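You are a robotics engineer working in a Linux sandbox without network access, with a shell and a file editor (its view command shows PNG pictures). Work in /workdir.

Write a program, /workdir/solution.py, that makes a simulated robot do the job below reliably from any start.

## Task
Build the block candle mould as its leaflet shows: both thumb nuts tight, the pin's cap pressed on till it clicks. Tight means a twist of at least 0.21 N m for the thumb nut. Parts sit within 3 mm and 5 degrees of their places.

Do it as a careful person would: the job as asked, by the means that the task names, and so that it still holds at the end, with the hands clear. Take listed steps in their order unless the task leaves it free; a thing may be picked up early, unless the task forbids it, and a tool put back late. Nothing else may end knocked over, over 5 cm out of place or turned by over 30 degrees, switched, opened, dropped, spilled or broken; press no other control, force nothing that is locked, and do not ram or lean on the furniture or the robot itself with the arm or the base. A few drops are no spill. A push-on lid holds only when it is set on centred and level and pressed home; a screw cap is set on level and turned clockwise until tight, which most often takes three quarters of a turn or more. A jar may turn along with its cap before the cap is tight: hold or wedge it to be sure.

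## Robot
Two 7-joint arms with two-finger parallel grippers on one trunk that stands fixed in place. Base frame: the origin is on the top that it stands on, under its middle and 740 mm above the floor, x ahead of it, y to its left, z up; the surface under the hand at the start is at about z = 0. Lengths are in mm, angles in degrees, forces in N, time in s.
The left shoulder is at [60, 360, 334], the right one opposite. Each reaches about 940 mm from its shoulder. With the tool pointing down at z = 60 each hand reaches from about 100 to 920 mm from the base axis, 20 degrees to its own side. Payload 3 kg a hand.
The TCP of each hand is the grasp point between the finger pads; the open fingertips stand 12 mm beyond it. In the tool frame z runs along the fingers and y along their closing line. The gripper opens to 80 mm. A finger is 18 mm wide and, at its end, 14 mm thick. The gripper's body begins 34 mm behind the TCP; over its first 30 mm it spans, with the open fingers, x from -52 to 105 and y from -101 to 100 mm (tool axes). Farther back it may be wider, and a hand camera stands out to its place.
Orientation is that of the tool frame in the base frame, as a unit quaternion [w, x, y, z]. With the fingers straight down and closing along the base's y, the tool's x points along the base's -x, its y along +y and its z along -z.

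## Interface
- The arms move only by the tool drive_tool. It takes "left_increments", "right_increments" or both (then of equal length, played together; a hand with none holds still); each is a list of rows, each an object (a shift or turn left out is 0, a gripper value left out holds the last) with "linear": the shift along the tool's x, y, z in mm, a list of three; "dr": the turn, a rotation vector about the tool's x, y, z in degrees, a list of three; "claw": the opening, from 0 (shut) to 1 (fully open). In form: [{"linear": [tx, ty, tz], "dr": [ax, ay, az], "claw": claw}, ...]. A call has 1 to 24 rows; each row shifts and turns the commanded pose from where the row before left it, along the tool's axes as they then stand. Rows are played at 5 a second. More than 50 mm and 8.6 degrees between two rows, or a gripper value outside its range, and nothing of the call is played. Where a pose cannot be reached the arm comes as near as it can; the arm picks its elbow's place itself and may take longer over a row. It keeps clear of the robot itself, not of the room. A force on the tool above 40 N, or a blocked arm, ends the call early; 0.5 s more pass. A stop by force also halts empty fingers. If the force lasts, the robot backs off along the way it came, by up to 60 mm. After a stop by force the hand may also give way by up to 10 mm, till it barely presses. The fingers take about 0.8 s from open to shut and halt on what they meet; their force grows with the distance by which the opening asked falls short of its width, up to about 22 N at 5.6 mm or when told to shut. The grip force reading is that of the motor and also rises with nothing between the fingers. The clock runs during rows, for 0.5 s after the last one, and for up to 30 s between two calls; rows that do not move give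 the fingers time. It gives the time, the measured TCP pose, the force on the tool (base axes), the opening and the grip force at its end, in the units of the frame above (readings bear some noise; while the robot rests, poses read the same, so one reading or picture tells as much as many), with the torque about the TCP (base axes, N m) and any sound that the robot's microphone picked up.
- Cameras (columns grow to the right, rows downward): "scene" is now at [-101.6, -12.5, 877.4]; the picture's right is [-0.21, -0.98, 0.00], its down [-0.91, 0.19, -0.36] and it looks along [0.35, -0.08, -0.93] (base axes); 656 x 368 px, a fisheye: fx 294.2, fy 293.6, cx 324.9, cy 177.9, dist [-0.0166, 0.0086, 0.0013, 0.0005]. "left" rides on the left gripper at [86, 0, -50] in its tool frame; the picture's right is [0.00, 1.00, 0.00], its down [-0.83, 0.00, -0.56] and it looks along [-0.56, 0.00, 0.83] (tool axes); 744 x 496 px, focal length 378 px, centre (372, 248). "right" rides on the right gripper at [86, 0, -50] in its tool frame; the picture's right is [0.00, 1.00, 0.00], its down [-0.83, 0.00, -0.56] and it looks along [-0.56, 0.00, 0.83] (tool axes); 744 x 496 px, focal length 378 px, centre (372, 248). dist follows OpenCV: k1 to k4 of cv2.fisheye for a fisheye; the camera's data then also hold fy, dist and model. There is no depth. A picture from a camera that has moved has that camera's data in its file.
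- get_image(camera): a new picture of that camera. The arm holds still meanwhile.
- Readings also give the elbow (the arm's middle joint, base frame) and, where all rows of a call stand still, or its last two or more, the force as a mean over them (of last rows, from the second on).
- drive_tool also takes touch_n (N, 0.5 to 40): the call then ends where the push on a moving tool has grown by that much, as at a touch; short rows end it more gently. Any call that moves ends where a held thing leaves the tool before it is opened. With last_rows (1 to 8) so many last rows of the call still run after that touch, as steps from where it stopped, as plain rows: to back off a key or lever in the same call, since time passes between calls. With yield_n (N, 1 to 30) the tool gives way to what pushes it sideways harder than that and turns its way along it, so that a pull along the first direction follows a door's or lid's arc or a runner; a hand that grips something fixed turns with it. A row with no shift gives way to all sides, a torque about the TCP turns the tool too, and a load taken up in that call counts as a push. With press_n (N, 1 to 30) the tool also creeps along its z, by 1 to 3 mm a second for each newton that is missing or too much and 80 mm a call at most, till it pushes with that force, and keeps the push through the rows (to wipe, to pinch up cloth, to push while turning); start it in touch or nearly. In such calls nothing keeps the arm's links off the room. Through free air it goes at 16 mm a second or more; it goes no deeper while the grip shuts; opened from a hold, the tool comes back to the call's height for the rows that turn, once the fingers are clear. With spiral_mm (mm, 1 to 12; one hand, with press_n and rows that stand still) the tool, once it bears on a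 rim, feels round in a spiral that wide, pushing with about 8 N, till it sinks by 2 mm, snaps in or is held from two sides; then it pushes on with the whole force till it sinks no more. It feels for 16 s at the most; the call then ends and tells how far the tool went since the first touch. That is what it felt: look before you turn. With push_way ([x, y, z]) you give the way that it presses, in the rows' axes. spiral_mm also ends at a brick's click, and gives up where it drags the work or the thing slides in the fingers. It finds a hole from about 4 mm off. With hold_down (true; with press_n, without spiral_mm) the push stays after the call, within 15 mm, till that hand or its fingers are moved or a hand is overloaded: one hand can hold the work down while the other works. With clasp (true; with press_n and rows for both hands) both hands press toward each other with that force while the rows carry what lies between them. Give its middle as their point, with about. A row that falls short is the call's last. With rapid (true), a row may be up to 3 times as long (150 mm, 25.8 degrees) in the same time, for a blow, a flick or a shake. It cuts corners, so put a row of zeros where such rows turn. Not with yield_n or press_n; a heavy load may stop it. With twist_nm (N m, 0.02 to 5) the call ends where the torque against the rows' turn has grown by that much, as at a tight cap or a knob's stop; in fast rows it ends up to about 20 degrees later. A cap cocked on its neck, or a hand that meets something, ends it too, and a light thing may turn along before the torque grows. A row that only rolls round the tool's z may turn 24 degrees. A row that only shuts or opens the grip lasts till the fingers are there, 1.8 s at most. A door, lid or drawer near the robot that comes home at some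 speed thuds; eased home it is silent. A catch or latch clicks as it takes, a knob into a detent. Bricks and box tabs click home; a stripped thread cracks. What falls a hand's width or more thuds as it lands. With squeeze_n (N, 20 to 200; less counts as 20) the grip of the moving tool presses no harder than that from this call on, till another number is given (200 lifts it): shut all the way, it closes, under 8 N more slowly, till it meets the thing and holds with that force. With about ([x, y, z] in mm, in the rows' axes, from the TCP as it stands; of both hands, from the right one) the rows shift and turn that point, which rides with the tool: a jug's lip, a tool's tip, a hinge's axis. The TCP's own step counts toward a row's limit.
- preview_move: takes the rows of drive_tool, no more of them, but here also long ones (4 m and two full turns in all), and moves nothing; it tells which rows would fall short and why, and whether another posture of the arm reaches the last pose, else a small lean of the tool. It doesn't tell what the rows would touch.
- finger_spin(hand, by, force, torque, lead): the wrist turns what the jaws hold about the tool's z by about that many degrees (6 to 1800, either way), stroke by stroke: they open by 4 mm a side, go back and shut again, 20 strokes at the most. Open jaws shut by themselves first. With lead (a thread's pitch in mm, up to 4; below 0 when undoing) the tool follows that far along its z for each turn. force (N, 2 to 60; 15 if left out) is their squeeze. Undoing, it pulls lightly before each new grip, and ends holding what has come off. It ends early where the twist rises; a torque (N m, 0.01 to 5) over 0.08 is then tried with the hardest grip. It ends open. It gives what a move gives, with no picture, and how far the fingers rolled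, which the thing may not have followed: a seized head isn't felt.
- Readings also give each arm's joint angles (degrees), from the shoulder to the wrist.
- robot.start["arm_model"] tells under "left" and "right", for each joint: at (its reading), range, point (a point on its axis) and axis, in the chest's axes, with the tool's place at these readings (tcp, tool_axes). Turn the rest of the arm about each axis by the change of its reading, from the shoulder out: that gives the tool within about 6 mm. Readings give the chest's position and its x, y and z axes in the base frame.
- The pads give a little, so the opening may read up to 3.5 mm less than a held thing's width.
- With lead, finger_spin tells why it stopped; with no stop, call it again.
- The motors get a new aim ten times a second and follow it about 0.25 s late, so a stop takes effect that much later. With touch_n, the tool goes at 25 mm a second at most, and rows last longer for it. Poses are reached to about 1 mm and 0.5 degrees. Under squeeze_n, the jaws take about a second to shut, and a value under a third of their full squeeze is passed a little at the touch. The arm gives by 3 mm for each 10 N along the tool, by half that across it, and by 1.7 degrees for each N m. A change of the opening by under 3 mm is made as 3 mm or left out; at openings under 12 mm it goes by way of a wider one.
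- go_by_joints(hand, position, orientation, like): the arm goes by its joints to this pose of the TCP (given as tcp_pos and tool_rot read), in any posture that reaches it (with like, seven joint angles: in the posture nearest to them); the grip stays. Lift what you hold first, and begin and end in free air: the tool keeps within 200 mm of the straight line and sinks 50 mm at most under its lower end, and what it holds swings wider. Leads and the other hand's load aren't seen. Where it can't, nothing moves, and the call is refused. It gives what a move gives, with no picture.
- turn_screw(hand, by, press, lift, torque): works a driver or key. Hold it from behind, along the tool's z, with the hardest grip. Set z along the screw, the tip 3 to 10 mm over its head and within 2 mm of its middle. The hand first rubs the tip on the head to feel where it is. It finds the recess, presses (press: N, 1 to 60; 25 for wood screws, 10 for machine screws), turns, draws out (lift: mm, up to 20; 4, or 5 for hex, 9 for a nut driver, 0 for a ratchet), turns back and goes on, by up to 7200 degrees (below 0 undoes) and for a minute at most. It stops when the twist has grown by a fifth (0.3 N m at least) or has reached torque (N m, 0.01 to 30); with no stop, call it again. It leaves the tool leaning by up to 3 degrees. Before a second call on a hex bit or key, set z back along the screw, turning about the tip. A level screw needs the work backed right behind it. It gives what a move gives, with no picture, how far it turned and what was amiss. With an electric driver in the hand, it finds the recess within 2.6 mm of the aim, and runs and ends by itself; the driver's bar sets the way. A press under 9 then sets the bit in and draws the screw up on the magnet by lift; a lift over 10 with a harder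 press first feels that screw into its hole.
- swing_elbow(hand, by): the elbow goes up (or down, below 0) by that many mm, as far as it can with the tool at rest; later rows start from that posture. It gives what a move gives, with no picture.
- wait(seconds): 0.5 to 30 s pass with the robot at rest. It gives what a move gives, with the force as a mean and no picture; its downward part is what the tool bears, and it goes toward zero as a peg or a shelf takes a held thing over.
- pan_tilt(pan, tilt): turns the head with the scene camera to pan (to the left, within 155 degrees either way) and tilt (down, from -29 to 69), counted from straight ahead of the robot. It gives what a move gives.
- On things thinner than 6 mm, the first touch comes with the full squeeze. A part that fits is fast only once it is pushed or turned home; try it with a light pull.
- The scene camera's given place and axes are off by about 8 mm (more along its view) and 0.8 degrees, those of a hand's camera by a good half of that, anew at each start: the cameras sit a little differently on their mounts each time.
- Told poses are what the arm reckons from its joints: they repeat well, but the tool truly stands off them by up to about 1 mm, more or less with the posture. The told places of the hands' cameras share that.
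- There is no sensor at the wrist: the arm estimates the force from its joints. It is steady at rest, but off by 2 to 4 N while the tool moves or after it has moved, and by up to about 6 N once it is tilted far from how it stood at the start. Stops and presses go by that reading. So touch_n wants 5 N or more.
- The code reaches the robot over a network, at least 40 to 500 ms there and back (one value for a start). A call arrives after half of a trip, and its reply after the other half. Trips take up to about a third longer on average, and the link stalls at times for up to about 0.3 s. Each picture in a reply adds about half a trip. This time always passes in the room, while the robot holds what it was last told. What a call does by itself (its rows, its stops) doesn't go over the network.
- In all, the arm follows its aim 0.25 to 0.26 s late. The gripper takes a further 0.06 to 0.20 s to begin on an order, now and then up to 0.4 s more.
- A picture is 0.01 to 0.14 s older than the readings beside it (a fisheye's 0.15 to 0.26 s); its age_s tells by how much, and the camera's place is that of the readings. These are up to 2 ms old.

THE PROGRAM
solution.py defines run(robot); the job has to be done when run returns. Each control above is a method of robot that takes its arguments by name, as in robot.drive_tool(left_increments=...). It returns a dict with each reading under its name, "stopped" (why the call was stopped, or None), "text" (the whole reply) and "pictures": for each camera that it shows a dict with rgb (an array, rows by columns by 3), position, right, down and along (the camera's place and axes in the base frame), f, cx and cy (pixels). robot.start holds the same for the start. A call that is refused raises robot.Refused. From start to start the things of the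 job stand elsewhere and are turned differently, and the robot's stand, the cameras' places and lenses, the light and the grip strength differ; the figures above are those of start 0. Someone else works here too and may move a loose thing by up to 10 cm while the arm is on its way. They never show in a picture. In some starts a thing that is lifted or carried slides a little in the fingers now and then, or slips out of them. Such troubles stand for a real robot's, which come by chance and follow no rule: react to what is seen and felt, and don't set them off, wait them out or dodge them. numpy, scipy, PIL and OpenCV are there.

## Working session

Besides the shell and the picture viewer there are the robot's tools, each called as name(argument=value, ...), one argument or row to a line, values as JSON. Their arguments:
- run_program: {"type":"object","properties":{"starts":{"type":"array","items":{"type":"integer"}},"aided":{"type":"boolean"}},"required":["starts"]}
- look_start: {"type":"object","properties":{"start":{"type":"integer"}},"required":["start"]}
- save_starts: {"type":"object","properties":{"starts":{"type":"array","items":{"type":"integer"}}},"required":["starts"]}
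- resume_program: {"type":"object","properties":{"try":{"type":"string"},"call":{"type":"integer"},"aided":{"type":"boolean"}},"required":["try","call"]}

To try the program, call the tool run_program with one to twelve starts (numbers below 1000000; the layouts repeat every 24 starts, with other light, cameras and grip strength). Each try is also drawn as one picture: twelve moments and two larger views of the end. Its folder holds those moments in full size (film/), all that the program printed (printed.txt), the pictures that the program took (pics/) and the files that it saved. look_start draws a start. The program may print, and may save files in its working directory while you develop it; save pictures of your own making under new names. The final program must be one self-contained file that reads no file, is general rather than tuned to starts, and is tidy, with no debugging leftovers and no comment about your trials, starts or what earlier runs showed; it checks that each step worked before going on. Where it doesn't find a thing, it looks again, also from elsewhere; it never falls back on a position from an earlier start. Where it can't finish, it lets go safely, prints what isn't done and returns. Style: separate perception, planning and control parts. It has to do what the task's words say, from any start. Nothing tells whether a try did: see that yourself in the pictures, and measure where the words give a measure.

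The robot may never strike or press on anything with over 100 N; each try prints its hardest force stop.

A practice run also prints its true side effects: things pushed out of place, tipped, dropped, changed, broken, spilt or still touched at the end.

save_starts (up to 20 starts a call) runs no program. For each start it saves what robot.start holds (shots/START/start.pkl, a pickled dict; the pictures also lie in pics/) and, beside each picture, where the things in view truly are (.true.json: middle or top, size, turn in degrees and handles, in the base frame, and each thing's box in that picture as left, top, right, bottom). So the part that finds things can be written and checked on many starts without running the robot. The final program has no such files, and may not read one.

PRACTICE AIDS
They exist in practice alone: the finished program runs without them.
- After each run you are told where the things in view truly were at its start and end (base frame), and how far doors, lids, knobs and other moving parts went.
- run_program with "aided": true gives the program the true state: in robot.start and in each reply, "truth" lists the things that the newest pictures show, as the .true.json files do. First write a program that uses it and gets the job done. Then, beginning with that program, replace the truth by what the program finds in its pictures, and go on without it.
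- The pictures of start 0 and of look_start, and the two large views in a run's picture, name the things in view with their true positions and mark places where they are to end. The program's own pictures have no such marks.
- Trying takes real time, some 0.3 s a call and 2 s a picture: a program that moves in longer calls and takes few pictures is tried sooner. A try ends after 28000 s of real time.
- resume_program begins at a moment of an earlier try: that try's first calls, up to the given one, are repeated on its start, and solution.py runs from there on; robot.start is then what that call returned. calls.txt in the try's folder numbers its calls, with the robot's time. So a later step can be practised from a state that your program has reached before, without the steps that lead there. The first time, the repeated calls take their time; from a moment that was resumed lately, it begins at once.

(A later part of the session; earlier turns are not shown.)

```bash
cd /workdir; cat src/60_control.py src/70_lookout.py
```

```text
# ================================================================================================
# Control
# ================================================================================================

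class Link:
    """The connection to the robot. It keeps the latest readings and counts the clicks that were heard."""

    def __init__(self, robot):
        self.robot, self.readings, self.clicks = robot, robot.start, 0

    def call(self, name, **arguments):
        try:
            reply = getattr(self.robot, name)(**arguments)
        except self.robot.Refused as refusal:
            raise Refusal(f'{name} was refused: {refusal}') from None
        if 'clock' in reply:
            self.readings = reply
        sounds = ' '.join(line for line in reply['text'].splitlines() if line.startswith('heard'))
        self.clicks += 'snap' in sounds or 'click' in sounds
        return reply


def camera_pose(picture):
    pose = shift(*picture['position'])
    pose[:3, :3] = Rotation.from_matrix(np.c_[picture['right'], picture['down'], picture['along']]).as_matrix()
    return pose


def tool_pose(readings, side):
    pose = shift(*readings[f'{side}_tcp_pos'])
    pose[:3, :3] = Rotation.from_quat(np.roll(readings[f'{side}_tool_rot'], -1)).as_matrix()
    return pose


def rows_through(poses):
    """The rows that take the tool from the first pose through the others."""
    steps = [as_step(inverse(start) @ end) for start, end in zip(poses, poses[1:])]
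    return [{'linear': step[:3].tolist(), 'dr': step[3:].tolist()} for step in steps]


def claw(opening):
    return {'claw': float(np.clip(opening / 80, 0, 1))}


class Arm:
    """One arm with its gripper and its camera."""

    def __init__(self, link, side, model, told_mount):
        self.link, self.side, self.model = link, side, model
        self.told_mount, self.mount, self.calibrated = told_mount, told_mount, False
        self.grip = None

    def reading(self, name):
        return np.array(self.link.readings[f'{self.side}_{name}'], float)

    @property
    def tool(self):
        return tool_pose(self.link.readings, self.side)

    @property
    def opening(self):
        return float(self.reading('gripper_width'))

    def look(self):
        """A new picture. The tool's turn is taken from the camera's axes, which are told more finely."""
        if self.has_lost_part:
            raise Trouble(f'the fingers of the {self.side} hand have closed to {self.opening:.0f} mm')
        picture = self.link.call('get_image', camera=self.side)['pictures'][self.side]
        tool = camera_pose(picture) @ inverse(self.told_mount)
        tool[:3, 3] = self.reading('tcp_pos')
        view = View(picture, tool, self.mount, self.opening)
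        return view if self.grip is None else self.grip.watch(view)

    @property
    def has_lost_part(self):
        return self.grip is not None and abs(self.opening - self.grip.opening) > min(3, self.grip.opening / 2)

    @property
    def load(self):
        """Points on the part in the hand, in the tool's frame, or None."""
        return self.grip and carry(self.grip.pose, self.grip.thing.kind.shape.skin[::5])

    def play(self, rows, **options):
        return self.link.call('drive_tool', **{f'{self.side}_increments': rows}, **options)

    def drive(self, poses, **options):
        """Moves the tool through poses, one to a row. Gives why it was stopped, or None."""
        rows = rows_through([self.tool, *poses])
        for first in range(0, len(rows), 24):
            stopped = self.play(rows[first:first + 24], **options)['stopped']
            if stopped:
                return stopped
        return None

    def can_reach(self, poses):
        rows = rows_through([self.tool, *poses])
        return 'fall short' not in self.link.call('preview_move', **{f'{self.side}_increments': rows})['text']

    def glide(self, goal, pace=12.0, **options):
        """Moves the tool in a straight line through free air and lets it come to rest."""
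        for _ in range(2):
            stopped = self.drive([*between(self.tool, goal, pace, 5), goal], **options)
            arrived = is_near(self.tool, goal, 2, 1.5)
            if stopped and not (arrived and 'touch_n' in options):
                raise Trouble(f'the {self.side} hand was stopped: {stopped}')
            if arrived:
                return
        if not is_near(self.tool, goal, 4, 2.5):
            raise Shortfall(f'the {self.side} hand fell short of its aim')

    def approach(self, pose, points, within=0.35):
        """Comes down onto a pose, anew till some points of the tool's frame are plumb over their aims.

        The joints stick on short steps, so each correction is made on a way up and down again.
        """
        for _ in range(6):
            miss = np.linalg.norm((carry(self.tool, points) - carry(pose, points))[:, :2], axis=1).max()
            if miss <= within:
                break
            aim = self.tool @ nudge((1 if miss > 1 else 0.7) * as_step(inverse(self.tool) @ pose))
            self.drive([shift(z=height) @ aim for height in (3, 6, 4, 2, 0)])

    def lower(self, depth, pace=2.0, **options):
        """Moves the aim straight down, or up for a depth below 0. Gives why it was stopped, or None."""
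        return self.drive(between(self.tool, shift(z=-depth) @ self.tool, pace), **options)

    def sink(self, height, pace=2.0, **options):
        """Moves straight down to a height and eases off if it is held up. Gives how far above that it is."""
        stopped = self.lower(self.tool[2, 3] - height, pace, **options)
        short = self.tool[2, 3] - height
        if short > 1.5 and not stopped:
            self.lower(1 - short)
        return short

    def feel(self, reach, force):
        """Presses down and feels round in a spiral for a hole."""
        self.play([{}] * 2, press_n=force, spiral_mm=reach, push_way=(-self.tool[2, :3]).tolist())

    def press(self, height, force):
        """Presses down in short steps, no lower than a height, till something clicks, and eases off."""
        clicks, idle, aim = self.link.clicks, self.reading('wrist_force')[2], self.tool[2, 3]
        while self.link.clicks == clicks and self.reading('wrist_force')[2] - idle < force and aim > height - 25:
            aim -= 1.2
            if self.lower(1.2):
                return
            if self.tool[2, 3] < height:
                break
        self.lower(min(aim - self.tool[2, 3], 0), 4)

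    def haul(self, step):
        """Drags what the hand holds through a level step, so as not to bear down on it. Gives how far it went."""
        start, aim, grip, idle = self.tool, self.tool[:3, 3], self.opening, self.reading('wrist_force')[2]
        for _ in range(16):
            left = (step - (self.tool - start)[:3, 3]) * [1, 1, 0]
            if left @ unit(step) < 3 or self.opening < grip - 3:
                break
            rise = min((self.reading('wrist_force')[2] - idle) / 5, start[2, 3] + 1 - self.tool[2, 3])
            move = 5 * unit(left) + UP * np.clip(rise, -1, 1.5)
            stopped = self.drive(between(self.tool, shift(*move) @ self.tool, 2))
            aim = self.tool[:3, 3] if stopped else aim + move
        self.drive([shift(*self.tool[:3, 3] - aim) @ self.tool])
        return (self.tool - start)[:3, 3] * [1, 1, 0]

    def swing(self, posture):
        pose = self.model.frames(posture)[-1][0]
        quaternion = np.roll(Rotation.from_matrix(pose[:3, :3]).as_quat(), 1)
        reply = self.link.call('go_by_joints', hand=self.side, position=pose[:3, 3].tolist(),
                               orientation=quaternion.tolist(), like=posture.tolist())
        if reply['stopped']:
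            raise Trouble(f'the {self.side} arm was stopped: {reply["stopped"]}')

    def open(self, opening):
        self.play([claw(opening), {}])

    def shut(self):
        self.open(0)


class Wrench:
    """Turns a nut clockwise with the hardest grip, stroke by stroke, from the pose that the hand has."""

    def __init__(self, arm, axis, opening):
        self.arm, self.axis, self.start, self.opening = arm, axis, arm.tool, opening

    def stroke(self, **options):
        """Grips, turns, lets go and turns back. Gives whether a twist ended the turn."""
        arm, poses = self.arm, stroke_poses(self.axis, self.start)
        poses = [shift(z=-down) @ pose for down, pose in zip(np.linspace(0, 0.7, len(poses)), poses)]
        if not is_near(arm.tool, self.start, 1.8, 2):
            arm.glide(self.start)
        stopped = arm.play([claw(0), *rows_through(poses)], **options)['stopped']
        width, push = arm.opening, np.linalg.norm(arm.reading('wrist_force'))
        log('  stroke', options, stopped, width, round(push), round(yaw_of(self.start @ inverse(arm.tool))))
        if stopped:
            poses = [*stroke_poses(self.axis, self.start, yaw_of(self.start @ inverse(arm.tool)))[:-1], arm.tool]
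        arm.play([claw(self.opening), *rows_through(poses[::-1])])
        if push > 22 or abs(width - 26.5) > 3:
            raise Trouble(f'the grip on a nut was {width:.0f} mm wide and pushed with {push:.0f} N')
        return bool(stopped)

    def tighten(self, gap, twist):
        """Runs the nut down through a gap and draws it on till the fingers slip. Gives whether it took the twist."""
        for _ in range(int((gap - 0.6) / LEAD * 360 / STROKE)):
            self.stroke()
        felt = []
        while len(felt) < 20 and sum(felt[-4:]) < 3:
            felt.append(self.stroke(twist_nm=twist))
        for _ in range(3):
            self.stroke()
        return sum(felt[-4:]) >= 3


class Pilot:
    """Takes the arms through free air and along routes. One arm works while the other is parked."""

    def __init__(self, arms, planner):
        self.arms, self.planner, self.working, self.route = arms, planner, arms['right'], None

    def begin(self):
        for arm in self.arms.values():
            arm.glide(shift(-60, 0, max(400 - arm.tool[2, 3], 0)) @ arm.tool, pace=30)
        self.arms['left'].swing(PARKED['left'])

    def park(self):
        self.travel(self.working, PARKED[self.working.side])

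    def travel(self, arm, posture):
        if self.working is not arm:
            self.park()
            self.working = arm
        start = arm.reading('joint angles')
        way = self.planner.way(arm.side, start, posture, arm.load)
        if way is None:
            raise Refusal(f'there is no free way for the {arm.side} arm')
        for end in way:
            for stage in np.linspace(start, end, int(np.abs(end - start)[:6].max() / 70) + 2)[1:]:
                self.swing(arm, start, stage)
                start = stage

    def swing(self, arm, start, end, splits=2):
        """A swing by the joints. One that the robot refuses is made in halves."""
        try:
            arm.swing(end)
        except Refusal:
            if not splits:
                raise
            self.swing(arm, start, (start + end) / 2, splits - 1)
            self.swing(arm, (start + end) / 2, end, splits - 1)

    def enter(self, route):
        """Goes to a route's gate and has the robot check the way down from there and up again."""
        arm, way = self.arms[route.side], [route.above, route.lifted, route.work, *route.stroke[::-4][::-1]]
        try:
            self.travel(arm, route.posture)
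            arm.play([{}])
            if not arm.can_reach([*way, *way[-2::-1], route.gate]):
                raise Refusal(f'the {arm.side} arm would fall short on its way down')
        except Refusal:
            self.planner.refused.append(route)
            raise
        self.route = route

    def leave(self, until='gate'):
        """Goes straight up and then back along the route that was entered, if any."""
        arm, route = self.working, self.route
        if route is not None:
            stages = [(shift(z=route.lifted[2, 3] - arm.tool[2, 3]) @ arm.tool, 6), (route.above, 12)]
            for goal, pace in stages + [(route.gate, 20)] * (until == 'gate'):
                if goal is route.gate or arm.tool[2, 3] < goal[2, 3] - 3:
                    with contextlib.suppress(Shortfall):
                        arm.glide(goal, pace)
            if until == 'gate':
                self.route = None


# Points on the table for pictures from above, each with the yaw of the hand; the later rounds look from elsewhere.
OVERVIEWS = (((350, -430, 0), (350, -60, 0)), ((270, -560, -40), (260, -150, 30)), ((300, -330, 25), (380, -620, 0)))
# Yaws and pitches of the hand for pictures from near by.
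SIDES = ((0, 34), (70, 12), (-70, 12), (0, 55), (0, 8), (140, 30), (70, 34), (-70, 34), (-120, 30))
LOOSE = ((BASE, 1), (RACK, 1), (FRAME, 1), (BAR, 1), (PAD, 1), (NUT, 2), (CAP, 1))
UNCALIBRATED = (7, 7, 5, 1, 1, 2)  # how far off a camera may show a thing before its place on the hand is known


def slacks(thing):
    """How far off its place a thing may seem to stand if it was left alone, and how far if it was nudged."""
    yaw = np.degrees(0.3 / thing.kind.girth) if thing.kind.period else 0.01
    if thing.fallen:
        return np.array([0.8, 0.8, 0.8, 0.7, 0.7, yaw]), np.array([2, 2, 2, 2, 2, 3 * yaw])
    if thing.on is None:
        return np.array([1, 1, 0.8, 0.05, 0.05, yaw]), np.array([4, 4, 1.2, 0.1, 0.1, 10 * yaw])
    lean = 1.5 if thing.kind is PIN else 0.4
    return np.array([0.6, 0.6, 0.4, lean, lean, yaw]), np.array([1.5, 1.5, 2.5, 3, 3, 3 * yaw])


class Lookout:
    """Takes pictures and keeps the scene up to date."""

    def __init__(self, scene, planner, pilot):
        self.scene, self.planner, self.pilot = scene, planner, pilot

    def look_at(self, arm, target, distance, yaw, pitch):
        """A picture of a point from so far away, or None where the arm can't go there."""
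        pose = shift(*target) @ turn(z=yaw) @ FINGERS_DOWN @ turn(y=pitch)
        pose = pose @ shift(*-carry(arm.told_mount, [0, 0, distance]))
        clutter = self.scene.clutter()
        postures, strain = self.planner.stances(arm.side, pose, clutter)
        if not len(postures) or strain[0] > 4 or (arm.grip and clutter.distance(carry(pose, arm.load)).min() < 25):
            return None
        try:
            self.pilot.travel(arm, postures[0])
        except Refusal:
            return None
        arm.play([{}])
        return arm.look()

    def overview(self, places):
        views = [self.look_at(self.pilot.arms['right'], (x, y, 0), 600, yaw, 34) for x, y, yaw in places]
        return list(filter(None, views))

    def views_around(self, arm, target):
        """Pictures of a point from near by, from one side after another."""
        for yaw, pitch in SIDES:
            view = self.look_at(arm, target, 400, bearing(arm.model.shoulder, target) + yaw, pitch)
            if view:
                yield view

    def calibrate(self, arm, thing):
        """Finds where the arm's camera truly sits, from pictures of a large thing from many sides."""
        shape, blockers, views, poses = thing.kind.shape, self.scene.blockers(thing), [], []
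        for view in self.views_around(arm, carry(thing.pose, [0, 0, 20])):
            seen = track([view], shape, thing.pose, UNCALIBRATED, blockers)
            if seen.support > 0.6:
                views.append(view)
                poses.append(seen.pose)
        mount, scatter = true_mount(views, poses) if len(views) > 3 else (None, np.inf)
        log('calibrated', arm.side, len(views), round(scatter, 2), as_step(inverse(arm.told_mount) @ mount).round(2) if mount is not None else '')
        if scatter > 1:
            raise Trouble(f'the {arm.side} camera has too few pictures that agree on the {thing.kind.name}')
        arm.mount, arm.calibrated = mount, True
        for view in views:
            view.mount = arm.mount
        pose = track(views, shape, thing.pose, UNCALIBRATED, blockers).pose
        log('  at', as_step(pose).round(2))
        thing.put(levelled(pose, 0))

    def survey(self):
        """Calibrates the right camera and finds all the things of the job."""
        arm, views = self.pilot.arms['right'], []
        for places in OVERVIEWS:
            views += self.overview(places)
            if not arm.calibrated:
                seen = best_of(seen for view in views for seen in Table([view]).find(BASE, ()))
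                if seen.support < 0.6:
                    continue
                self.scene.things = [Thing(BASE, seen.pose)]
                try:
                    self.calibrate(arm, self.scene.things[0])
                except Trouble as trouble:
                    print(f'Trouble: {trouble}.')
                    self.scene.things, views = [], []
                    continue
                for view in views:
                    view.mount = arm.mount
            self.scene.table = Table(views)
            for kind, count in LOOSE:
                for _ in range(count - len(self.scene.all_of(kind))):
                    self.discover(kind)
            if not self.missing():
                self.note_surroundings()
                return
        raise Impasse(f'no picture shows the {" or the ".join(self.missing())}')

    def missing(self):
        return [kind.name for kind, count in LOOSE if len(self.scene.all_of(kind)) < count]

    def search(self, kind):
        """The pose of a thing that lies on the table clear of the known things, or None."""
        known, berth = Clutter(self.scene.placed), min(kind.shape.corners[:, :2].max() + 8, 25)
        seen = best_of(seen for seen in self.scene.table.find(kind, self.scene.blockers())
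                       if known.distance(seen.pose[:3, 3] + 10 * UP) > berth)
        log('search', kind.name, as_step(seen.pose).round(1), round(seen.support, 2))
        return levelled(seen.pose, kind.rest[2, 3]) if seen.support > 0.45 else None

    def discover(self, kind):
        pose = self.search(kind)
        if pose is not None:
            thing, views = Thing(kind, pose), self.scene.table.views
            self.scene.things.append(thing)
            for slot in rack_slots(thing) if kind is RACK else ():
                rivals = [other for other in rack_slots(thing) if np.allclose(other.place, slot.place)]
                if slot.kind is max(rivals, key=lambda other: paint_merit(views, other.kind, other.pose)[0]).kind:
                    self.scene.things.append(Thing(slot.kind, slot.place, thing))

    def note_surroundings(self):
        """Adds what the arms must keep clear of: the frame's rest, the leaflets and any other things."""
        scene, table = self.scene, self.scene.table
        frame, bar = scene.all_of(FRAME)[0].pose, scene.all_of(BAR)[0].pose
        side = np.sign(carry(inverse(frame), bar[:3, 3])[1])
        scene.things.append(Thing(REST, upright(*carry(frame, [0, 26 * side, 0])[:2], 0, yaw_of(frame))))
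        back = table.covered[table.covered[:, 0] > 430]
        back = back[table.room(back - [18, 0, 0]) > 0]
        for seen in table.find(LEAFLET, scene.blockers(), back, (-102, -78)):
            others = scene.all_of(LEAFLET)
            if len(others) < 2 and all(apart(seen.pose, other.pose) > 400 for other in others):
                scene.things.append(Thing(LEAFLET, seen.pose))
                log('leaflet', seen.pose[:3, 3].round(), round(yaw_of(seen.pose)), round(seen.support, 2))
        scene.strangers = table.strangers(scene.clutter())

    def follow(self, views, thing):
        """Corrects a thing's pose by some pictures. Gives whether they show it, or None if it is out of sight."""
        seen, moved = find_again(views, thing.kind.shape, thing.anchor, *slacks(thing), self.scene.blockers(thing))
        if seen.points < 20:
            return None
        if seen.support < (0.55 if thing.on is None else 0.4):
            return False
        if moved:
            log('  MOVED', thing.kind.name, as_step(inverse(thing.anchor) @ seen.pose))
            sunk = shift(z=thing.anchor[2, 3] - seen.pose[2, 3]) @ seen.pose
            thing.put(sunk if thing.on or thing.fallen else levelled(sunk, sunk[2, 3]), thing.on)
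        thing.drift = inverse(thing.anchor) @ seen.pose
        return True

    def confirm(self, views, *things):
        """Follows some things, each after what it stands on. The latest picture has to show them, too."""
        for thing in dict.fromkeys(other for thing in things for other in (thing.on, thing) if other):
            if self.follow(views, thing) is False or (len(views) > 1 and not self.shows(views[-1], thing)):
                thing.astray = True
                raise Trouble(f'the {thing.kind.name} is not seen where it should be')

    def shows(self, view, thing):
        blockers = self.scene.blockers(thing)
        seen = fit([view], thing.kind.shape, thing.pose, thing.pose, slacks(thing)[0], blockers, (2, 1.5))
        return seen.points < 20 or seen.support > 0.35

    def gauge(self, views, part, place, most):
        """How high a part stands over a place on its stud, from nothing up to the most."""
        seen = track(views, part.kind.shape, shift(z=most / 2) @ place, np.array([0.4, 0.4, most / 3, 0.1, 0.1, 0.01]),
                     self.scene.blockers(part))
        if seen.support < 0.4:
            part.astray = True
            raise Trouble(f'the {part.kind.name} is not seen on its stud')
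        part.put(seen.pose, part.on)
        log('  gauge', round(seen.pose[2, 3] - place[2, 3], 2))
        return seen.pose[2, 3] - place[2, 3]

    def look_round(self, seats):
        """Looks at the whole table again, and from near by for each thing that is astray."""
        scene, views = self.scene, self.overview(OVERVIEWS[0])
        if views:
            scene.table = Table(views)
            for thing in scene.things:
                if thing.on is None and thing.kind not in (LEAFLET, REST) and not thing.astray:
                    thing.astray = self.follow(views, thing) is False
        for thing in scene.things:
            if thing.astray:
                self.hunt(thing, seats)

    def likely_places(self, thing):
        """A thing's last place, a place where the pictures from above show its like, and places all round."""
        yield thing.middle[:2]
        pose = None if thing.kind in RACKED else self.search(thing.kind)
        if pose is not None:
            yield pose[:2, 3]
        yield from thing.middle[:2] + ring(190, 6)

    def hunt(self, thing, seats):
        """Looks for a thing from near by, at one place after another. Checks on its neighbours, too."""
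        for place in self.likely_places(thing):
            middle = np.r_[np.clip(place, [130, -680], [480, 280]), 0]
            views = list(itertools.islice(self.views_around(self.pilot.arms['right'], middle), 4))
            for large in self.scene.placed if len(views) > 1 else ():
                if large.kind in (BASE, RACK) and apart(large.pose, shift(*middle)) < 200:
                    self.follow(views, large)
            if len(views) > 1 and self.seek(views, thing, middle, seats):
                for other in self.scene.placed:
                    if other.on and apart(other.pose, thing.pose) < 150 and self.follow(views, other) is False:
                        other.astray = True
                        self.seek(views, other, np.r_[other.middle[:2], 0], seats)
                        other.astray = False
                return
        raise Impasse(f'no picture shows the {thing.kind.name} any more')

    def seek(self, views, thing, middle, seats):
        """Finds a thing in some pictures: at its last place, in a seat or slot, or lying anyhow near a point."""
        scene, kind, blockers = self.scene, thing.kind, self.scene.blockers()
        load = [(part.kind.shape, part.place) for part in scene.things if part.on is thing]
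        shape = kind.shape.joined(load) if load else kind.shape
        homes = [thing] + [Thing(kind, shift(z=height) @ seat.place, seat.on)
                           for seat in scene.vacant(kind) + scene.vacant(kind, seats)
                           if apart(seat.pose, shift(*middle)) < 180 for height in np.arange(0, seat.depth, 8)]

        def judged(sightings):
            return [(credit(views, kind, seen, 0 if on else 0.3), on)
                    for seen, on in sightings if not scene.is_taken(kind, seen.pose)]

        found = judged((track(views, shape, home.anchor, slacks(home)[1], blockers), home.on) for home in homes)
        if all(seen.support < (0.7 if on else 0.8) for seen, on in found):
            ground = Ground(middle, scene.blockers(*scene.all_of(LEAFLET)))
            found += judged((seen, None) for seen in ground.find(views, kind, shape, yaw_of(thing.pose), blockers))
        seen, on = max(found, key=lambda pair: pair[0].support + 0.05 * bool(pair[1]), default=(best_of([]), None))
        log('  SEEK', kind.name, as_step(seen.pose).round(1), round(seen.support, 2), on and on.kind.name, sorted(round(float(pair[0].support), 2) for pair in found)[-4:])
        if seen.support < (0.5 if on else 0.56):
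            return False
        pose = seen.pose
        if on is None and tilt_of(pose) < (12 if kind.steepest == 180 and pose[2, 3] < 2.5 else 3):
            pose = levelled(pose, pose[2, 3] * (pose[2, 3] > 2.5))
        print(f'The {kind.name} is {apart(pose, thing.pose):.0f} mm from its last place, tilted by {tilt_of(pose):.0f} degrees.')
        thing.put(pose, on)
        thing.astray = False
        return True
```

```bash
cd /workdir; cat src/80_job.py; cat dev/mk.py dev/m_all.py dev/m_short.py dev/m_mix.py
```

```text
# ================================================================================================
# The job
# ================================================================================================

TIGHT = 0.21  # N m
PATIENCE = 9.0  # the effort after which a step is given up; each try counts 0.3, and its trouble more
GRIP_PUSH = 23.0  # the hardest push on the cap through the grip; the fingers slip on it beyond that


class Builder:
    """Goes through the leaflet's steps, checks each, and tries again where one did not work."""

    def __init__(self, robot, start):
        self.link, self.scene, self.arms = Link(robot), Scene(), {}
        for side in ARM_COSTS:
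            model = ArmModel(start['arm_model'][side], np.array(start['chest position']))
            told_mount = inverse(tool_pose(start, side)) @ camera_pose(start['pictures'][side])
            self.arms[side] = Arm(self.link, side, model, told_mount)
        self.planner = Planner(self.scene, {side: arm.model for side, arm in self.arms.items()})
        self.pilot = Pilot(self.arms, self.planner)
        self.lookout = Lookout(self.scene, self.planner, self.pilot)
        self.seats, self.roomier, self.effort, self.upset = [], [], Counter(), False

    @property
    def grip(self):
        return next((arm.grip for arm in self.arms.values() if arm.grip), None)

    def build(self):
        if not self.seats:
            self.pilot.begin()
            self.lookout.survey()
            self.seats = leaflet_steps(*self.scene.all_of(BASE))
            checkpoint(self, 'survey')
        self.roomier = self.planner.elbow_room(self.seats[0].on)
        for chore in (self.make_room, self.clear_the_way) * (not self.seats[0].part):
            with contextlib.suppress(GivenUp):
                while not self.attempt(chore):
                    pass
        while due := [seat for seat in self.seats if not seat.done and not self.can_wait(seat)]:
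            self.attempt(self.advance, due[0])
            checkpoint(self, due[0])

    def can_wait(self, seat):
        """Whether a nut has been tried so often that the rest of the job is better done without it."""
        return seat.kind is NUT and self.effort[self.advance, seat] > PATIENCE

    def attempt(self, action, *arguments):
        """Makes one try at something, or else the look round that trouble has called for. Gives whether it is done.

        A way that the robot refused is just planned anew.
        """
        task = action, *arguments
        if self.effort[task] > PATIENCE:
            raise GivenUp('one step has failed too often')
        try:
            if self.upset:
                self.recover()
                return False
            self.effort[task] += 0.3
            action(*arguments)
            return True
        except Trouble as trouble:
            print(f'Trouble: {trouble}.')
            if isinstance(trouble, Shortfall) and self.pilot.route:
                self.planner.refused.append(self.pilot.route)
            self.effort[task] += trouble.weight or 0.3 * self.upset
            self.upset |= not isinstance(trouble, Refusal)
            return False

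    def recover(self):
        """Takes the hand clear, finds whatever has moved or fallen, and notes which seats have lost their parts."""
        self.withdraw()
        self.lookout.look_round(self.seats)
        for seat in self.seats:
            if seat.part and seat.misfit(seat.part) > 2:
                print(f'The {seat.kind.name} is no longer in its place.')
                seat.part, seat.fast = None, False
        self.upset = False

    def withdraw(self):
        for arm in self.arms.values():
            if arm.has_lost_part:
                thing, arm.grip = arm.grip.thing, None
                print(f'The {thing.kind.name} is no longer in the fingers.')
                thing.put(upright(*arm.tool[:2, 3]))
                thing.astray = True
                self.scene.things.append(thing)
        self.pilot.leave()

    def wind_up(self):
        """Sets down what is still in a hand, parks the arms, and tells what isn't done."""
        for step in (self.withdraw, self.put_away, self.withdraw, self.pilot.park):
            try:
                step()
            except Trouble as trouble:
                print(f'Trouble: {trouble}.')
        undone = [f'the {seat.kind.name} is not {"fast" if seat.part else "in its place"}'
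                  for seat in self.seats if not seat.done] if self.seats else ['nothing is built']
        print(f'Not done: {", ".join(undone)}.' if undone else 'The mould is built.')

    def clear_the_way(self):
        """Moves the small parts that the mould would shut in, or that lie too near the robot for their last move."""
        for kind in (NUT, CAP):
            seats = [seat for seat in self.seats if seat.kind is kind]
            filled = self.seats[:self.seats.index(seats[0])]
            for thing in [self.grip.thing] if self.grip else self.scene.all_of(kind):
                if thing.kind is kind and (self.grip or not self.planner.direct(thing, seats, None, filled)):
                    move = self.planner.relay(thing, seats, self.grip, filled)
                    if move:
                        self.carry_out(move)

    def advance(self, seat):
        """Does the next thing toward having a part in a seat, and fast."""
        if self.grip and (seat.part or self.grip.thing.kind is not seat.kind):
            self.put_away()
        elif seat.part:
            (self.tighten if seat.kind is NUT else self.push_home)(seat)
        elif not self.accept(seat):
            move = self.next_move(seat)
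            if move is None:
                raise NoWay(f'neither arm has a way to take the {seat.kind.name} to its place')
            self.carry_out(move)
            self.accept(seat)

    def spare(self, kind):
        return [thing for thing in self.scene.all_of(kind) if all(thing is not seat.part for seat in self.seats)]

    def accept(self, seat):
        """Counts a seat as filled if the pictures have shown a part well in it."""
        for thing in self.spare(seat.kind):
            if seat.misfit(thing) <= 1:
                seat.part, thing.place, thing.on = thing, inverse(seat.on.pose) @ thing.anchor, seat.on
        return seat.part is not None

    def next_move(self, seat):
        """Of the parts for a seat, one that is in the hand goes first, and then one that is out of place."""
        if self.grip:
            return self.planner.move([self.grip.thing], [seat], self.grip)
        spare = self.spare(seat.kind)
        strays = [thing for thing in spare if thing.fallen or apart(thing.pose, seat.pose) < 30]
        return self.planner.move(strays, [seat]) or self.planner.move([t for t in spare if t not in strays], [seat])

    def put_away(self):
        """Sets down the part in the hand, if there is one."""
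        if self.grip:
            thing, planner = self.grip.thing, self.planner
            move = (planner.direct(thing, planner.free_spots(thing), self.grip)
                    or planner.direct(thing, planner.bare_spots(thing), self.grip) or planner.tip_over(thing, self.grip))
            if move is None:
                raise NoWay(f'there is no place to set the {thing.kind.name} down')
            self.carry_out(move)

    def carry_out(self, move):
        log('MOVE', move.thing.kind.name, move.bring.side, 'at', move.hold.pose[:3, 3], 'lean', round(tilt_of(move.hold.pose @ FINGERS_DOWN)),
            'drop', move.drop, 'cost', round(move.cost, 1), 'to', move.seat.pose[:3, 3], move.seat.on and move.seat.on.kind.name)
        arm = self.ready(move.bring.side)
        if not arm.grip:
            self.fetch(arm, move)
            if arm.grip.hold is not move.hold:
                return self.carry_out(self.planner.move([move.thing], [move.seat], arm.grip) or move)
        self.pilot.enter(move.bring)
        if move.seat.on:
            self.fit_in(arm, move)
        else:
            self.set_down(arm, move)
        self.let_go(arm, move)

    def ready(self, side):
        """An arm, with its camera calibrated on the nearer of the large things."""
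        arm = self.arms[side]
        if not arm.calibrated:
            large = self.scene.all_of(BASE) + self.scene.all_of(RACK)
            self.lookout.calibrate(arm, min(large, key=lambda thing: apart(thing.pose, shift(*arm.model.shoulder))))
        return arm

    def come_down(self, arm, route, thing):
        """Takes the open hand down a route to a thing, and follows the thing in pictures on the way."""
        planned, views = inverse(thing.pose), []
        for pose in (route.above, route.lifted, route.work):
            views.append(arm.look())
            self.lookout.confirm(views, thing)
            aim = shift(*(thing.pose @ planned @ pose)[:3, 3] - pose[:3, 3]) @ pose
            if thing.kind.period:
                aim = turned_like(aim, yaw_of(thing.pose @ planned))
            if pose is route.work:
                arm.glide(aim, pace=4, touch_n=9)
            else:
                arm.glide(aim)
        return views

    def fetch(self, arm, move):
        thing = move.thing
        arm.open(opening_for(move.hold, True))
        self.pilot.enter(move.fetch)
        self.come_down(arm, move.fetch, thing)
        arm.shut()
        log('  gripped', arm.opening)
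        if abs(arm.opening - move.hold.width + 1.3) > 2.8:
            width = arm.opening
            arm.open(opening_for(move.hold, True))
            raise Trouble(f'the fingers closed to {width:.0f} mm on the {thing.kind.name}')
        arm.grip = Grip(arm.side, thing, move.hold, inverse(arm.tool) @ thing.pose, arm.opening)
        self.scene.things.remove(thing)
        self.pilot.leave()
        arm.look()

    def hover(self, arm, move):
        """Brings a part over its seat by sight. Gives the tool's pose with the part in the seat."""
        seat, route, views, aside = move.seat, move.bring, [arm.look()], []
        marks = [seat.on, *(guide.part for guide in seat.guides)]

        def home():
            pose = arm.grip.pose
            if not seat.kind.period:
                pose = pose @ turn(z=yaw_of(inverse(route.work @ pose) @ seat.pose @ move.twin))
            return seat.mouth @ move.twin @ inverse(pose)

        self.lookout.confirm(views, *marks)
        if marks[-1].kind is PIN:  # the part hides the pin's tip, so the hand looks past it from both sides
            arm.glide(route.above)
            for step in (28, -28):
                arm.drive([*between(arm.tool, route.above @ shift(y=step), 10), route.above @ shift(y=step)])
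                aside.append(arm.look())
        for height in (None, seat.depth + 15, seat.depth + 6):
            arm.glide(route.above if height is None else shift(z=height) @ home(), pace=12 if height is None else 6)
            views = [*views[-2:], arm.look()]
            self.lookout.confirm([*aside, *views], *marks)
        return home()

    def fit_in(self, arm, move):
        """Leads a part into its seat, feeling for the way in if it is held up, and down to its place."""
        seat, home, clicks = move.seat, self.hover(arm, move), self.link.clicks
        corners, level = seat.kind.shape.corners, home[2, 3]
        foot = carry(arm.grip.pose @ inverse(move.twin), corners[corners[:, 2] < 4.5] * bool(seat.kind.period))
        arm.glide(shift(z=seat.depth + 1.5) @ home, pace=2)
        arm.approach(shift(z=seat.depth + 1.5) @ home, foot)
        self.probe(arm, level + max(seat.depth - 4.5, -0.5), 3.5 if seat.kind is CAP else 2.5, home)
        if seat.kind is BAR:  # it has taken the pin's tip, and now goes over the studs
            over_studs = seat.pose @ inverse(seat.mouth) @ home
            arm.drive(between(arm.tool, shift(z=arm.tool[2, 3] - level) @ over_studs, 1))
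            self.probe(arm, level + seat.depth - 10.5, 2.5, home)
        for force in (7, 12):
            arm.sink(level + (move.drop or -3), 3 if move.drop > 5 else 1.5, touch_n=force)
            left = arm.tool[2, 3] - level - move.drop
            log('  down', round(left, 1))
            if left <= (3.5 if seat.kind is CAP else 2):
                break
        else:
            raise Trouble(f'the {seat.kind.name} stopped {left:.0f} mm above its place')
        if seat.kind is CAP:
            if self.link.clicks == clicks:
                arm.press(level - 2.5, GRIP_PUSH)
            seat.fast = self.link.clicks > clicks

    @staticmethod
    def probe(arm, height, reach, home):
        """Takes a part through the mouth of its seat, and feels round for it if the part is held up."""
        short = arm.sink(height)
        log('  probe short', round(short, 1))
        if short > 1.8:
            arm.feel(reach, 8)
            log('  SPIRAL', as_step(inverse(home) @ arm.tool))
            if arm.tool[2, 3] - height > 2.5:
                raise Trouble(f'the {arm.grip.thing.kind.name} is held up at the mouth of its place')

    def set_down(self, arm, move):
        route = move.bring
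        arm.glide(route.above)
        arm.glide(route.lifted)
        arm.sink(route.work[2, 3] - 1, 3, touch_n=7)

    def let_go(self, arm, move):
        thing, seat = move.thing, move.seat
        arm.open(opening_for(move.hold, False))
        arm.grip = None
        thing.put(seat.mouth, seat.on)
        self.scene.things.append(thing)
        if seat.tilt is not None:  # it comes to rest by itself
            thing.astray = True
            self.pilot.leave()
            return self.lookout.hunt(thing, self.seats)
        self.look_back(arm, thing)
        log('  sits', as_step(inverse(seat.pose) @ thing.pose))

    def look_back(self, arm, thing):
        """Takes the hand away, and checks from two heights how a thing was left."""
        try:
            self.pilot.leave('above')
            views = [arm.look()]
            self.pilot.leave()
            self.lookout.confirm([arm.look(), *views], thing)
        except Trouble:
            thing.astray = True
            raise

    def reach(self, part, access):
        """Takes a hand to a part that stays on its ground. Gives the arm, its opening and its latest pictures."""
        if access is None:
            raise NoWay(f'neither arm has room to work on the {part.kind.name}')
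        hold, route = access
        log('ACCESS', route.side, round(tilt_of(hold.pose @ FINGERS_DOWN)), round(route.cost, 1))
        arm, opening = self.ready(route.side), opening_for(hold, False) if hold.width else 0
        arm.open(opening)
        self.pilot.enter(route)
        return arm, opening, self.come_down(arm, route, part.on or part)

    def make_room(self):
        """Slides the empty base a little way out, where it stands too near the robot to be built on."""
        base = self.seats[0].on
        for step in (place - base.pose[:3, 3] * [1, 1, 0] for place in self.roomier):
            if np.linalg.norm(step) < 9:
                return
            access = self.planner.access(base, base.pose, BASE.holds, lambda at: between(at, shift(*step) @ at, 10))
            if access:
                return self.slide(base, step, access)

    def slide(self, base, step, access):
        arm, opening, _ = self.reach(base, access)
        arm.shut()
        log('  gripped', arm.opening, step)
        goal = shift(*step) @ base.pose
        base.put(shift(*arm.haul(step)) @ base.pose)
        arm.open(opening)
        self.look_back(arm, base)
        if apart(base.pose, goal) >= 9:
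            raise Trouble('the base did not slide all the way')

    def tighten(self, seat):
        """Screws down a nut that sits on its stud, and checks its twist and its height."""
        access = self.planner.access(seat.part, shift(z=-THREAD) @ seat.pose, NUT.holds,
                                     lambda work: stroke_poses(seat.pose, work)[1:])
        arm, opening, views = self.reach(seat.part, access)
        gap = self.lookout.gauge(views, seat.part, shift(z=-THREAD) @ seat.pose, THREAD)
        felt = Wrench(arm, seat.pose, opening).tighten(gap, TIGHT + 0.04)
        self.pilot.leave('above')
        gap = self.lookout.gauge([arm.look()], seat.part, shift(z=-THREAD) @ seat.pose, THREAD)
        self.pilot.leave()
        if gap > 2 or not felt:
            raise Trouble(f'a nut stands {gap:.1f} mm over the bar and {"took" if felt else "did not take"} its twist')
        seat.fast = True

    def push_home(self, seat):
        """Presses with the shut fingers on a cap that sits on the pin, till it clicks."""
        clicks = self.link.clicks
        arm, _, _ = self.reach(seat.part, self.planner.access(seat.part, seat.part.pose, CAP_PUSHES))
        level = arm.tool[2, 3] - 4
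        arm.sink(level - 1)
        arm.press(level - 4, 36)
        self.pilot.leave()
        seat.fast = self.link.clicks > clicks
        if not seat.fast:
            raise Trouble('the cap did not click')


def run(robot):
    builder = Builder(robot, robot.start)
    try:
        builder.build()
    except (Impasse, Trouble) as reason:
        print(f'Giving up: {reason}.')
    builder.wind_up()
"""mk.py main_file [run_dir checkpoint_tag] : builds a dev solution.py"""
import sys,glob,pickle,base64,zlib
src=''.join(open(f).read() for f in sorted(glob.glob('/workdir/src/*.py')))
res,call='',0
if len(sys.argv)>2:
    raw=open(f'{sys.argv[2]}/cp_{sys.argv[3]}.pkl','rb').read(); res=base64.b64encode(zlib.compress(raw)).decode(); call=pickle.loads(raw)['call']; print('resume',sys.argv[2].split('/')[-1],'call',call)
open('/workdir/solution.py','w').write(src+f'\n\nRESUME={res!r}\nRESUME_CALL={call}\n'+open('/workdir/dev/harness.py').read()+open(sys.argv[1]).read())
def dev_main(b, st):
    b.build()
def _short(self, gap, twist):
    self.stroke(); return True
Wrench.tighten = _short
_gauge = Lookout.gauge
def _g(self, *a):
    _gauge(self, *a); return 0
Lookout.gauge = _g
def dev_main(b, st):
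    b.build()
BASES={0: (145, -137), 1: (382, -413), 2: (385, -112), 3: (359, -105), 4: (322, -411), 5: (320, -207), 6: (367, -115), 7: (260, -130), 8: (279, -117), 9: (401, -111), 10: (364, -397), 11: (319, -158), 12: (387, -308), 13: (191, -74), 14: (304, -81), 15: (326, -393), 16: (309, -168), 17: (295, -106), 18: (255, -106), 19: (349, -123), 20: (308, -413), 21: (349, -392), 22: (178, -53), 23: (329, -36)}
def do_survey(b):
    if not b.seats:
        b.pilot.begin(); b.lookout.survey(); b.seats = leaflet_steps(*b.scene.all_of(BASE)); checkpoint(b, 'survey')
    at = b.scene.all_of(BASE)[0].pose[:2, 3]
    return min(BASES, key=lambda s: np.linalg.norm(at - BASES[s]))

def _short(self, gap, twist):
    self.stroke(); return True
Wrench.tighten = _short
_gauge = Lookout.gauge
def _g(self, *a):
    _gauge(self, *a); return 0
Lookout.gauge = _g
_tipped = tipped
DEVTIP = [False]
def tipped(kind, hold, tilt):
    if not DEVTIP[0]: return _tipped(kind, hold, tilt)
    poses = [FINGERS_DOWN @ turn(y=pitch) @ inverse(hold.pose) for pitch in range(-40, 71, 2)]
    for height in (0, 5, 10, 16):
        for pose in sorted(poses, key=lambda pose: abs(tilt_of(pose) - tilt)):
            if abs(tilt_of(pose) - tilt) > (32 if tilt == 180 else 14): break
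            low = shift(*-carry(pose, [0, 0, kind.height / 2])[:2], height - carry(pose, kind.shape.skin)[:, 2].min())
            if hand_is_clear(np.zeros((0, 3)), [low @ pose @ hold.pose], opening_for(hold, False)): return [low @ pose]
    return []
def tip_to(b, thing, goal):
    spots = {tuple(s.pose[:3, 3]) for s in b.planner.bare_spots(thing)[:: 2 if thing.kind is PAD else 1][:3]}
    seats = [Seat(thing.kind, upright(*spot, yaw), 0, tilt=goal) for spot in spots for yaw in range(0, 360, 45)]
    DEVTIP[0] = True; move = b.planner.direct(thing, seats, b.grip); DEVTIP[0] = False
    if move is None: raise NoWay('no tip')
    log('INJECT TIP', goal, round(tilt_of(move.twin)))
    b.carry_out(move)
FLIPS = {8: NUT, 6: CAP, 13: PAD}
def dev_main(b, st):
    L = do_survey(b)
    if L in FLIPS:
        thing = max(b.scene.all_of(FLIPS[L]), key=lambda t: t.pose[0, 3])
        for k in range(6):
            if not b.upset and not b.grip and tilt_of(thing.pose) > 170: break
            b.attempt(tip_to, b, thing, 90 if tilt_of(thing.pose) < 45 else 180)
        log('INJECT done', round(tilt_of(thing.pose)))
    b.build()
```

```bash
cd /workdir; cat dev/harness.py; sed -n 290,304p src/50_planner.py; grep -h -B3 "no longer in the fingers" runs/03[5-9]*/printed.txt runs/040*/printed.txt | grep -v "^--" | cut -c1-130 | grep -E "Trouble|no longer" | tail -40
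```

```text
# ---- dev harness ----
import pickle, base64, time, traceback, builtins, zlib
np.set_printoptions(linewidth=200, suppress=True, precision=2)
_LOG = open('log.txt', 'w'); _EV = []; _N = [RESUME_CALL]
KINDS = {k.name: k for k in (BASE, RACK, REST, LEAFLET, PAD, PIN, POST, FLUTED_WALL, SMOOTH_WALL, FRAME, BAR, NUT, CAP)}
def log(*a):
    builtins.print(*a, file=_LOG, flush=True)
def print(*a):
    log('##', *a); builtins.print(*a)
_call = Link.call
class DevStop(Exception): pass
_T0 = time.time(); DEV_LIMIT = 7000
def _logged(self, name, **kw):
    if time.time() - _T0 > DEV_LIMIT: raise DevStop('dev time limit')
    try:
        r = _call(self, name, **kw)
    except Trouble as t:
        log('REFUSED', name, kw, t); raise
    _N[0] += 1
    side = kw.get('hand') or kw.get('camera') or ('left' if 'left_increments' in kw else 'right')
    if 'clock' in r:
        rows = kw.get(side + '_increments', [])
        opts = {k: v for k, v in kw.items() if 'increments' not in k and k not in ('position', 'orientation', 'like', 'hand')}
        T = tool_pose(r, side); tilt = as_step(T @ FINGERS_DOWN)
        log(_N[0], f"{r['clock']:.0f}s", name[:5], side[0], len(rows), opts or '', 'p', np.array(r[side + '_tcp_pos']), 'z', T[:2, 2].round(3), 'F', np.array(r[side + '_wrist_force']), 'M', np.array(r[side + '_ft_torque']),
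            'w', r[side + '_gripper_width'], np.round(r[side + '_joint angles']).astype(int) if len(rows) > 6 or name[0] == 'g' else '', r['stopped'] or '', ' | '.join(l for l in r['text'].split('\n') if not l.startswith(('left_', 'right_', 'clock', 'chest', 'head', 'truth', 'stops so far', 'stopped', 'left joints', 'right joints')))[:400])
    elif name == 'get_image':
        log(_N[0], 'image', side)
    else:
        log(_N[0], name, r['text'][:200])
    _TRUTH.extend((_N[0], t) for t in r.get('truth', []))
    return r
_TRUTH = []
Link.call = _logged
_init = View.__init__
def _numbered(v, *a):
    _init(v, *a); v.number = _N[0]
    cv2.imwrite(f'v{v.number}.png', v.rgb[:, :, ::-1].astype(np.uint8))
View.__init__ = _numbered
_track = track
def track(views, shape, pose, slack, blockers, pivot=None):
    seen = _track(views, shape, pose, slack, blockers, pivot)
    name = next((k.name for k in KINDS.values() if k.shape is shape), '?')
    log('   track', len(_EV), name, [v.number for v in views], 'd', as_step(inverse(pose) @ seen.pose).round(2), 'z', round(seen.pose[2, 3], 1), 'sup', round(seen.support, 2), seen.points)
    _EV.append(dict(name=name, views=[(v.number, (v.focal, *(v.centre + 0.5)), v.tool, v.mount, v.opening) for v in views], prior=pose, slack=slack, pivot=pivot, pose=seen.pose, support=seen.support, blockers=list(blockers), fronts=[v.in_front for v in views]))
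    return seen
def checkpoint(b, tag):
    things = b.scene.things
    if b.grip or b.pilot.route or b.upset: return
    if isinstance(tag, Seat):
        if not tag.part: return
        tag = ('t' if tag.fast else '') + str(b.seats.index(tag))
    st = dict(things=[(t.kind.name, t.place, None if t.on is None else things.index(t.on)) for t in things],
              arms={s: (a.mount, a.calibrated) for s, a in b.arms.items()}, working=b.pilot.working.side, start=b._start, call=_N[0],
              room=b.scene.table._room.astype(np.uint8), strangers=b.scene.strangers.astype(np.int16),
              seats=[(things.index(s.part) if s.part else None, s.fast) for s in b.seats])
    pickle.dump(st, open(f'cp_{tag}.pkl', 'wb')); log('=== checkpoint', tag, 'call', _N[0])
def run(robot):
    st = pickle.loads(zlib.decompress(base64.b64decode(RESUME))) if RESUME else None
    start = st['start'] if st else {k: v for k, v in robot.start.items()}
    b = Builder(robot, start)
    b._start = {k: v for k, v in start.items() if k not in ('pictures', 'truth')}
    b._start['pictures'] = {c: {k: v for k, v in p.items() if k != 'rgb'} for c, p in start['pictures'].items()}
    t0 = time.process_time()
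    try:
        if st:
            if 'clock' not in robot.start: b.link.call('wait', seconds=0.5)
            b.scene.things = [Thing(KINDS[n], p) for n, p, _ in st['things']]
            for t, (_, _, on) in zip(b.scene.things, st['things']): t.on = None if on is None else b.scene.things[on]
            for s, (m, c) in st['arms'].items(): b.arms[s].mount, b.arms[s].calibrated = m, c
            b.pilot.working = b.arms[st['working']]
            b.scene.table = Table.__new__(Table); b.scene.table._room = st['room'].astype(float)
            b.scene.strangers = st.get('strangers', b.scene.strangers).astype(float)
            base = b.scene.all_of(BASE)[0]; b.seats = leaflet_steps(base)
            for seat, (k, tight) in zip(b.seats, st.get('seats', [])): seat.part, seat.fast = None if k is None else b.scene.things[k], tight
            if 'seats' not in st:
                for seat in b.seats: seat.part = next((t for t in b.scene.all_of(seat.kind) if t.on is base and apart(t.pose, seat.pose) < 8), None)
            for seat in b.seats:
                if seat.part and seat.kind is PIN: seat.part.put(seat.pose, base)
        try:
            dev_main(b, st)
        except (Impasse, Trouble) as reason:
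            print(f'Giving up: {reason}.')
        b.wind_up()
    except Exception:
        log(traceback.format_exc()); print(traceback.format_exc()[-400:])
    finally:
        pickle.dump(dict(ev=_EV, truth=_TRUTH), open('events.pkl', 'wb')); log('cpu', round(time.process_time() - t0), 'wall', round(time.time() - _T0), 'clock', round(b.link.readings['clock']))
        """
        clutter, kind, best = self.scene.clutter(thing, filled), thing.kind, None
        routes = {} if routes is None else routes

        def route(side, hold, work, rise, opening, limit):
            key = side, rise, opening, *work.round(2).ravel()
            if key not in routes:
                routes[key] = self.route(side, kind, hold, work, rise, opening, clutter, limit)
            return routes[key]

        options = [(grip.side, grip.hold)] if grip else itertools.product(
            ARM_COSTS, kind.holds + (holds_as_it_lies(thing, clutter) if thing.fallen else []))
        for side, hold in sorted(options, key=lambda option: ARM_COSTS[option[0]] + option[1].cost):
            spent = ARM_COSTS[side] + hold.cost
            limit = np.inf if best is None else best.cost - spent - 0.8
Trouble: the right arm was stopped: stopped (right hand): the held thing left the tool; the commanded pose is now the measured one
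The post is no longer in the fingers.
Trouble: the right hand was stopped: stopped in row 5 (right hand): the held thing left the tool; the commanded pose is now the me
The fluted wall is no longer in the fingers.
Trouble: the base is not seen where it should be.
Trouble: the left hand was stopped: stopped in row 5 (left hand): the held thing left the tool; the commanded pose is now the meas
The nut is no longer in the fingers.
Trouble: the right arm was stopped: stopped (right hand): the held thing left the tool; the commanded pose is now the measured one
The pin is no longer in the fingers.
Trouble: there is no free way for the right arm.
Trouble: the right hand was stopped: stopped in row 4 (right hand): the held thing left the tool; the commanded pose is now the me
The post is no longer in the fingers.
Trouble: the right hand was stopped: stopped in row 5 (right hand): the held thing left the tool; the commanded pose is now the me
The frame is no longer in the fingers.
Trouble: the right hand was stopped: stopped in row 6 (right hand): the held thing left the tool; the commanded pose is now the me
The frame is no longer in the fingers.
Trouble: the right arm was stopped: stopped (right hand): the held thing left the tool; the commanded pose is now the measured one
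The pad is no longer in the fingers.
Trouble: the right hand was stopped: stopped in row 1 (right hand): the held thing left the tool; the commanded pose is now the me
The post is no longer in the fingers.
Trouble: the right hand was stopped: stopped in row 18 (right hand): the held thing left the tool; the commanded pose is now the m
The pad is no longer in the fingers.
Trouble: the right hand was stopped: stopped in row 21 (right hand): the held thing left the tool; the commanded pose is now the m
The pad is no longer in the fingers.
Trouble: the left arm would fall short on its way down.
Trouble: the left arm would fall short on its way down.
Trouble: the right hand was stopped: stopped in row 12 (right hand): the held thing left the tool; the commanded pose is now the m
The nut is no longer in the fingers.
Trouble: the right hand was stopped: stopped in row 4 (right hand): the held thing left the tool; the commanded pose is now the me
The post is no longer in the fingers.
Trouble: the right hand was stopped: stopped in row 6 (right hand): the held thing left the tool; the commanded pose is now the me
The fluted wall is no longer in the fingers.
Trouble: the right arm was stopped: stopped (right hand): the held thing left the tool; the commanded pose is now the measured one
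The fluted wall is no longer in the fingers.
Trouble: no tip.
Trouble: the post is held up at the mouth of its place.
Trouble: the right arm was stopped: stopped (right hand): the held thing left the tool; the commanded pose is now the measured one
The smooth wall is no longer in the fingers.
```

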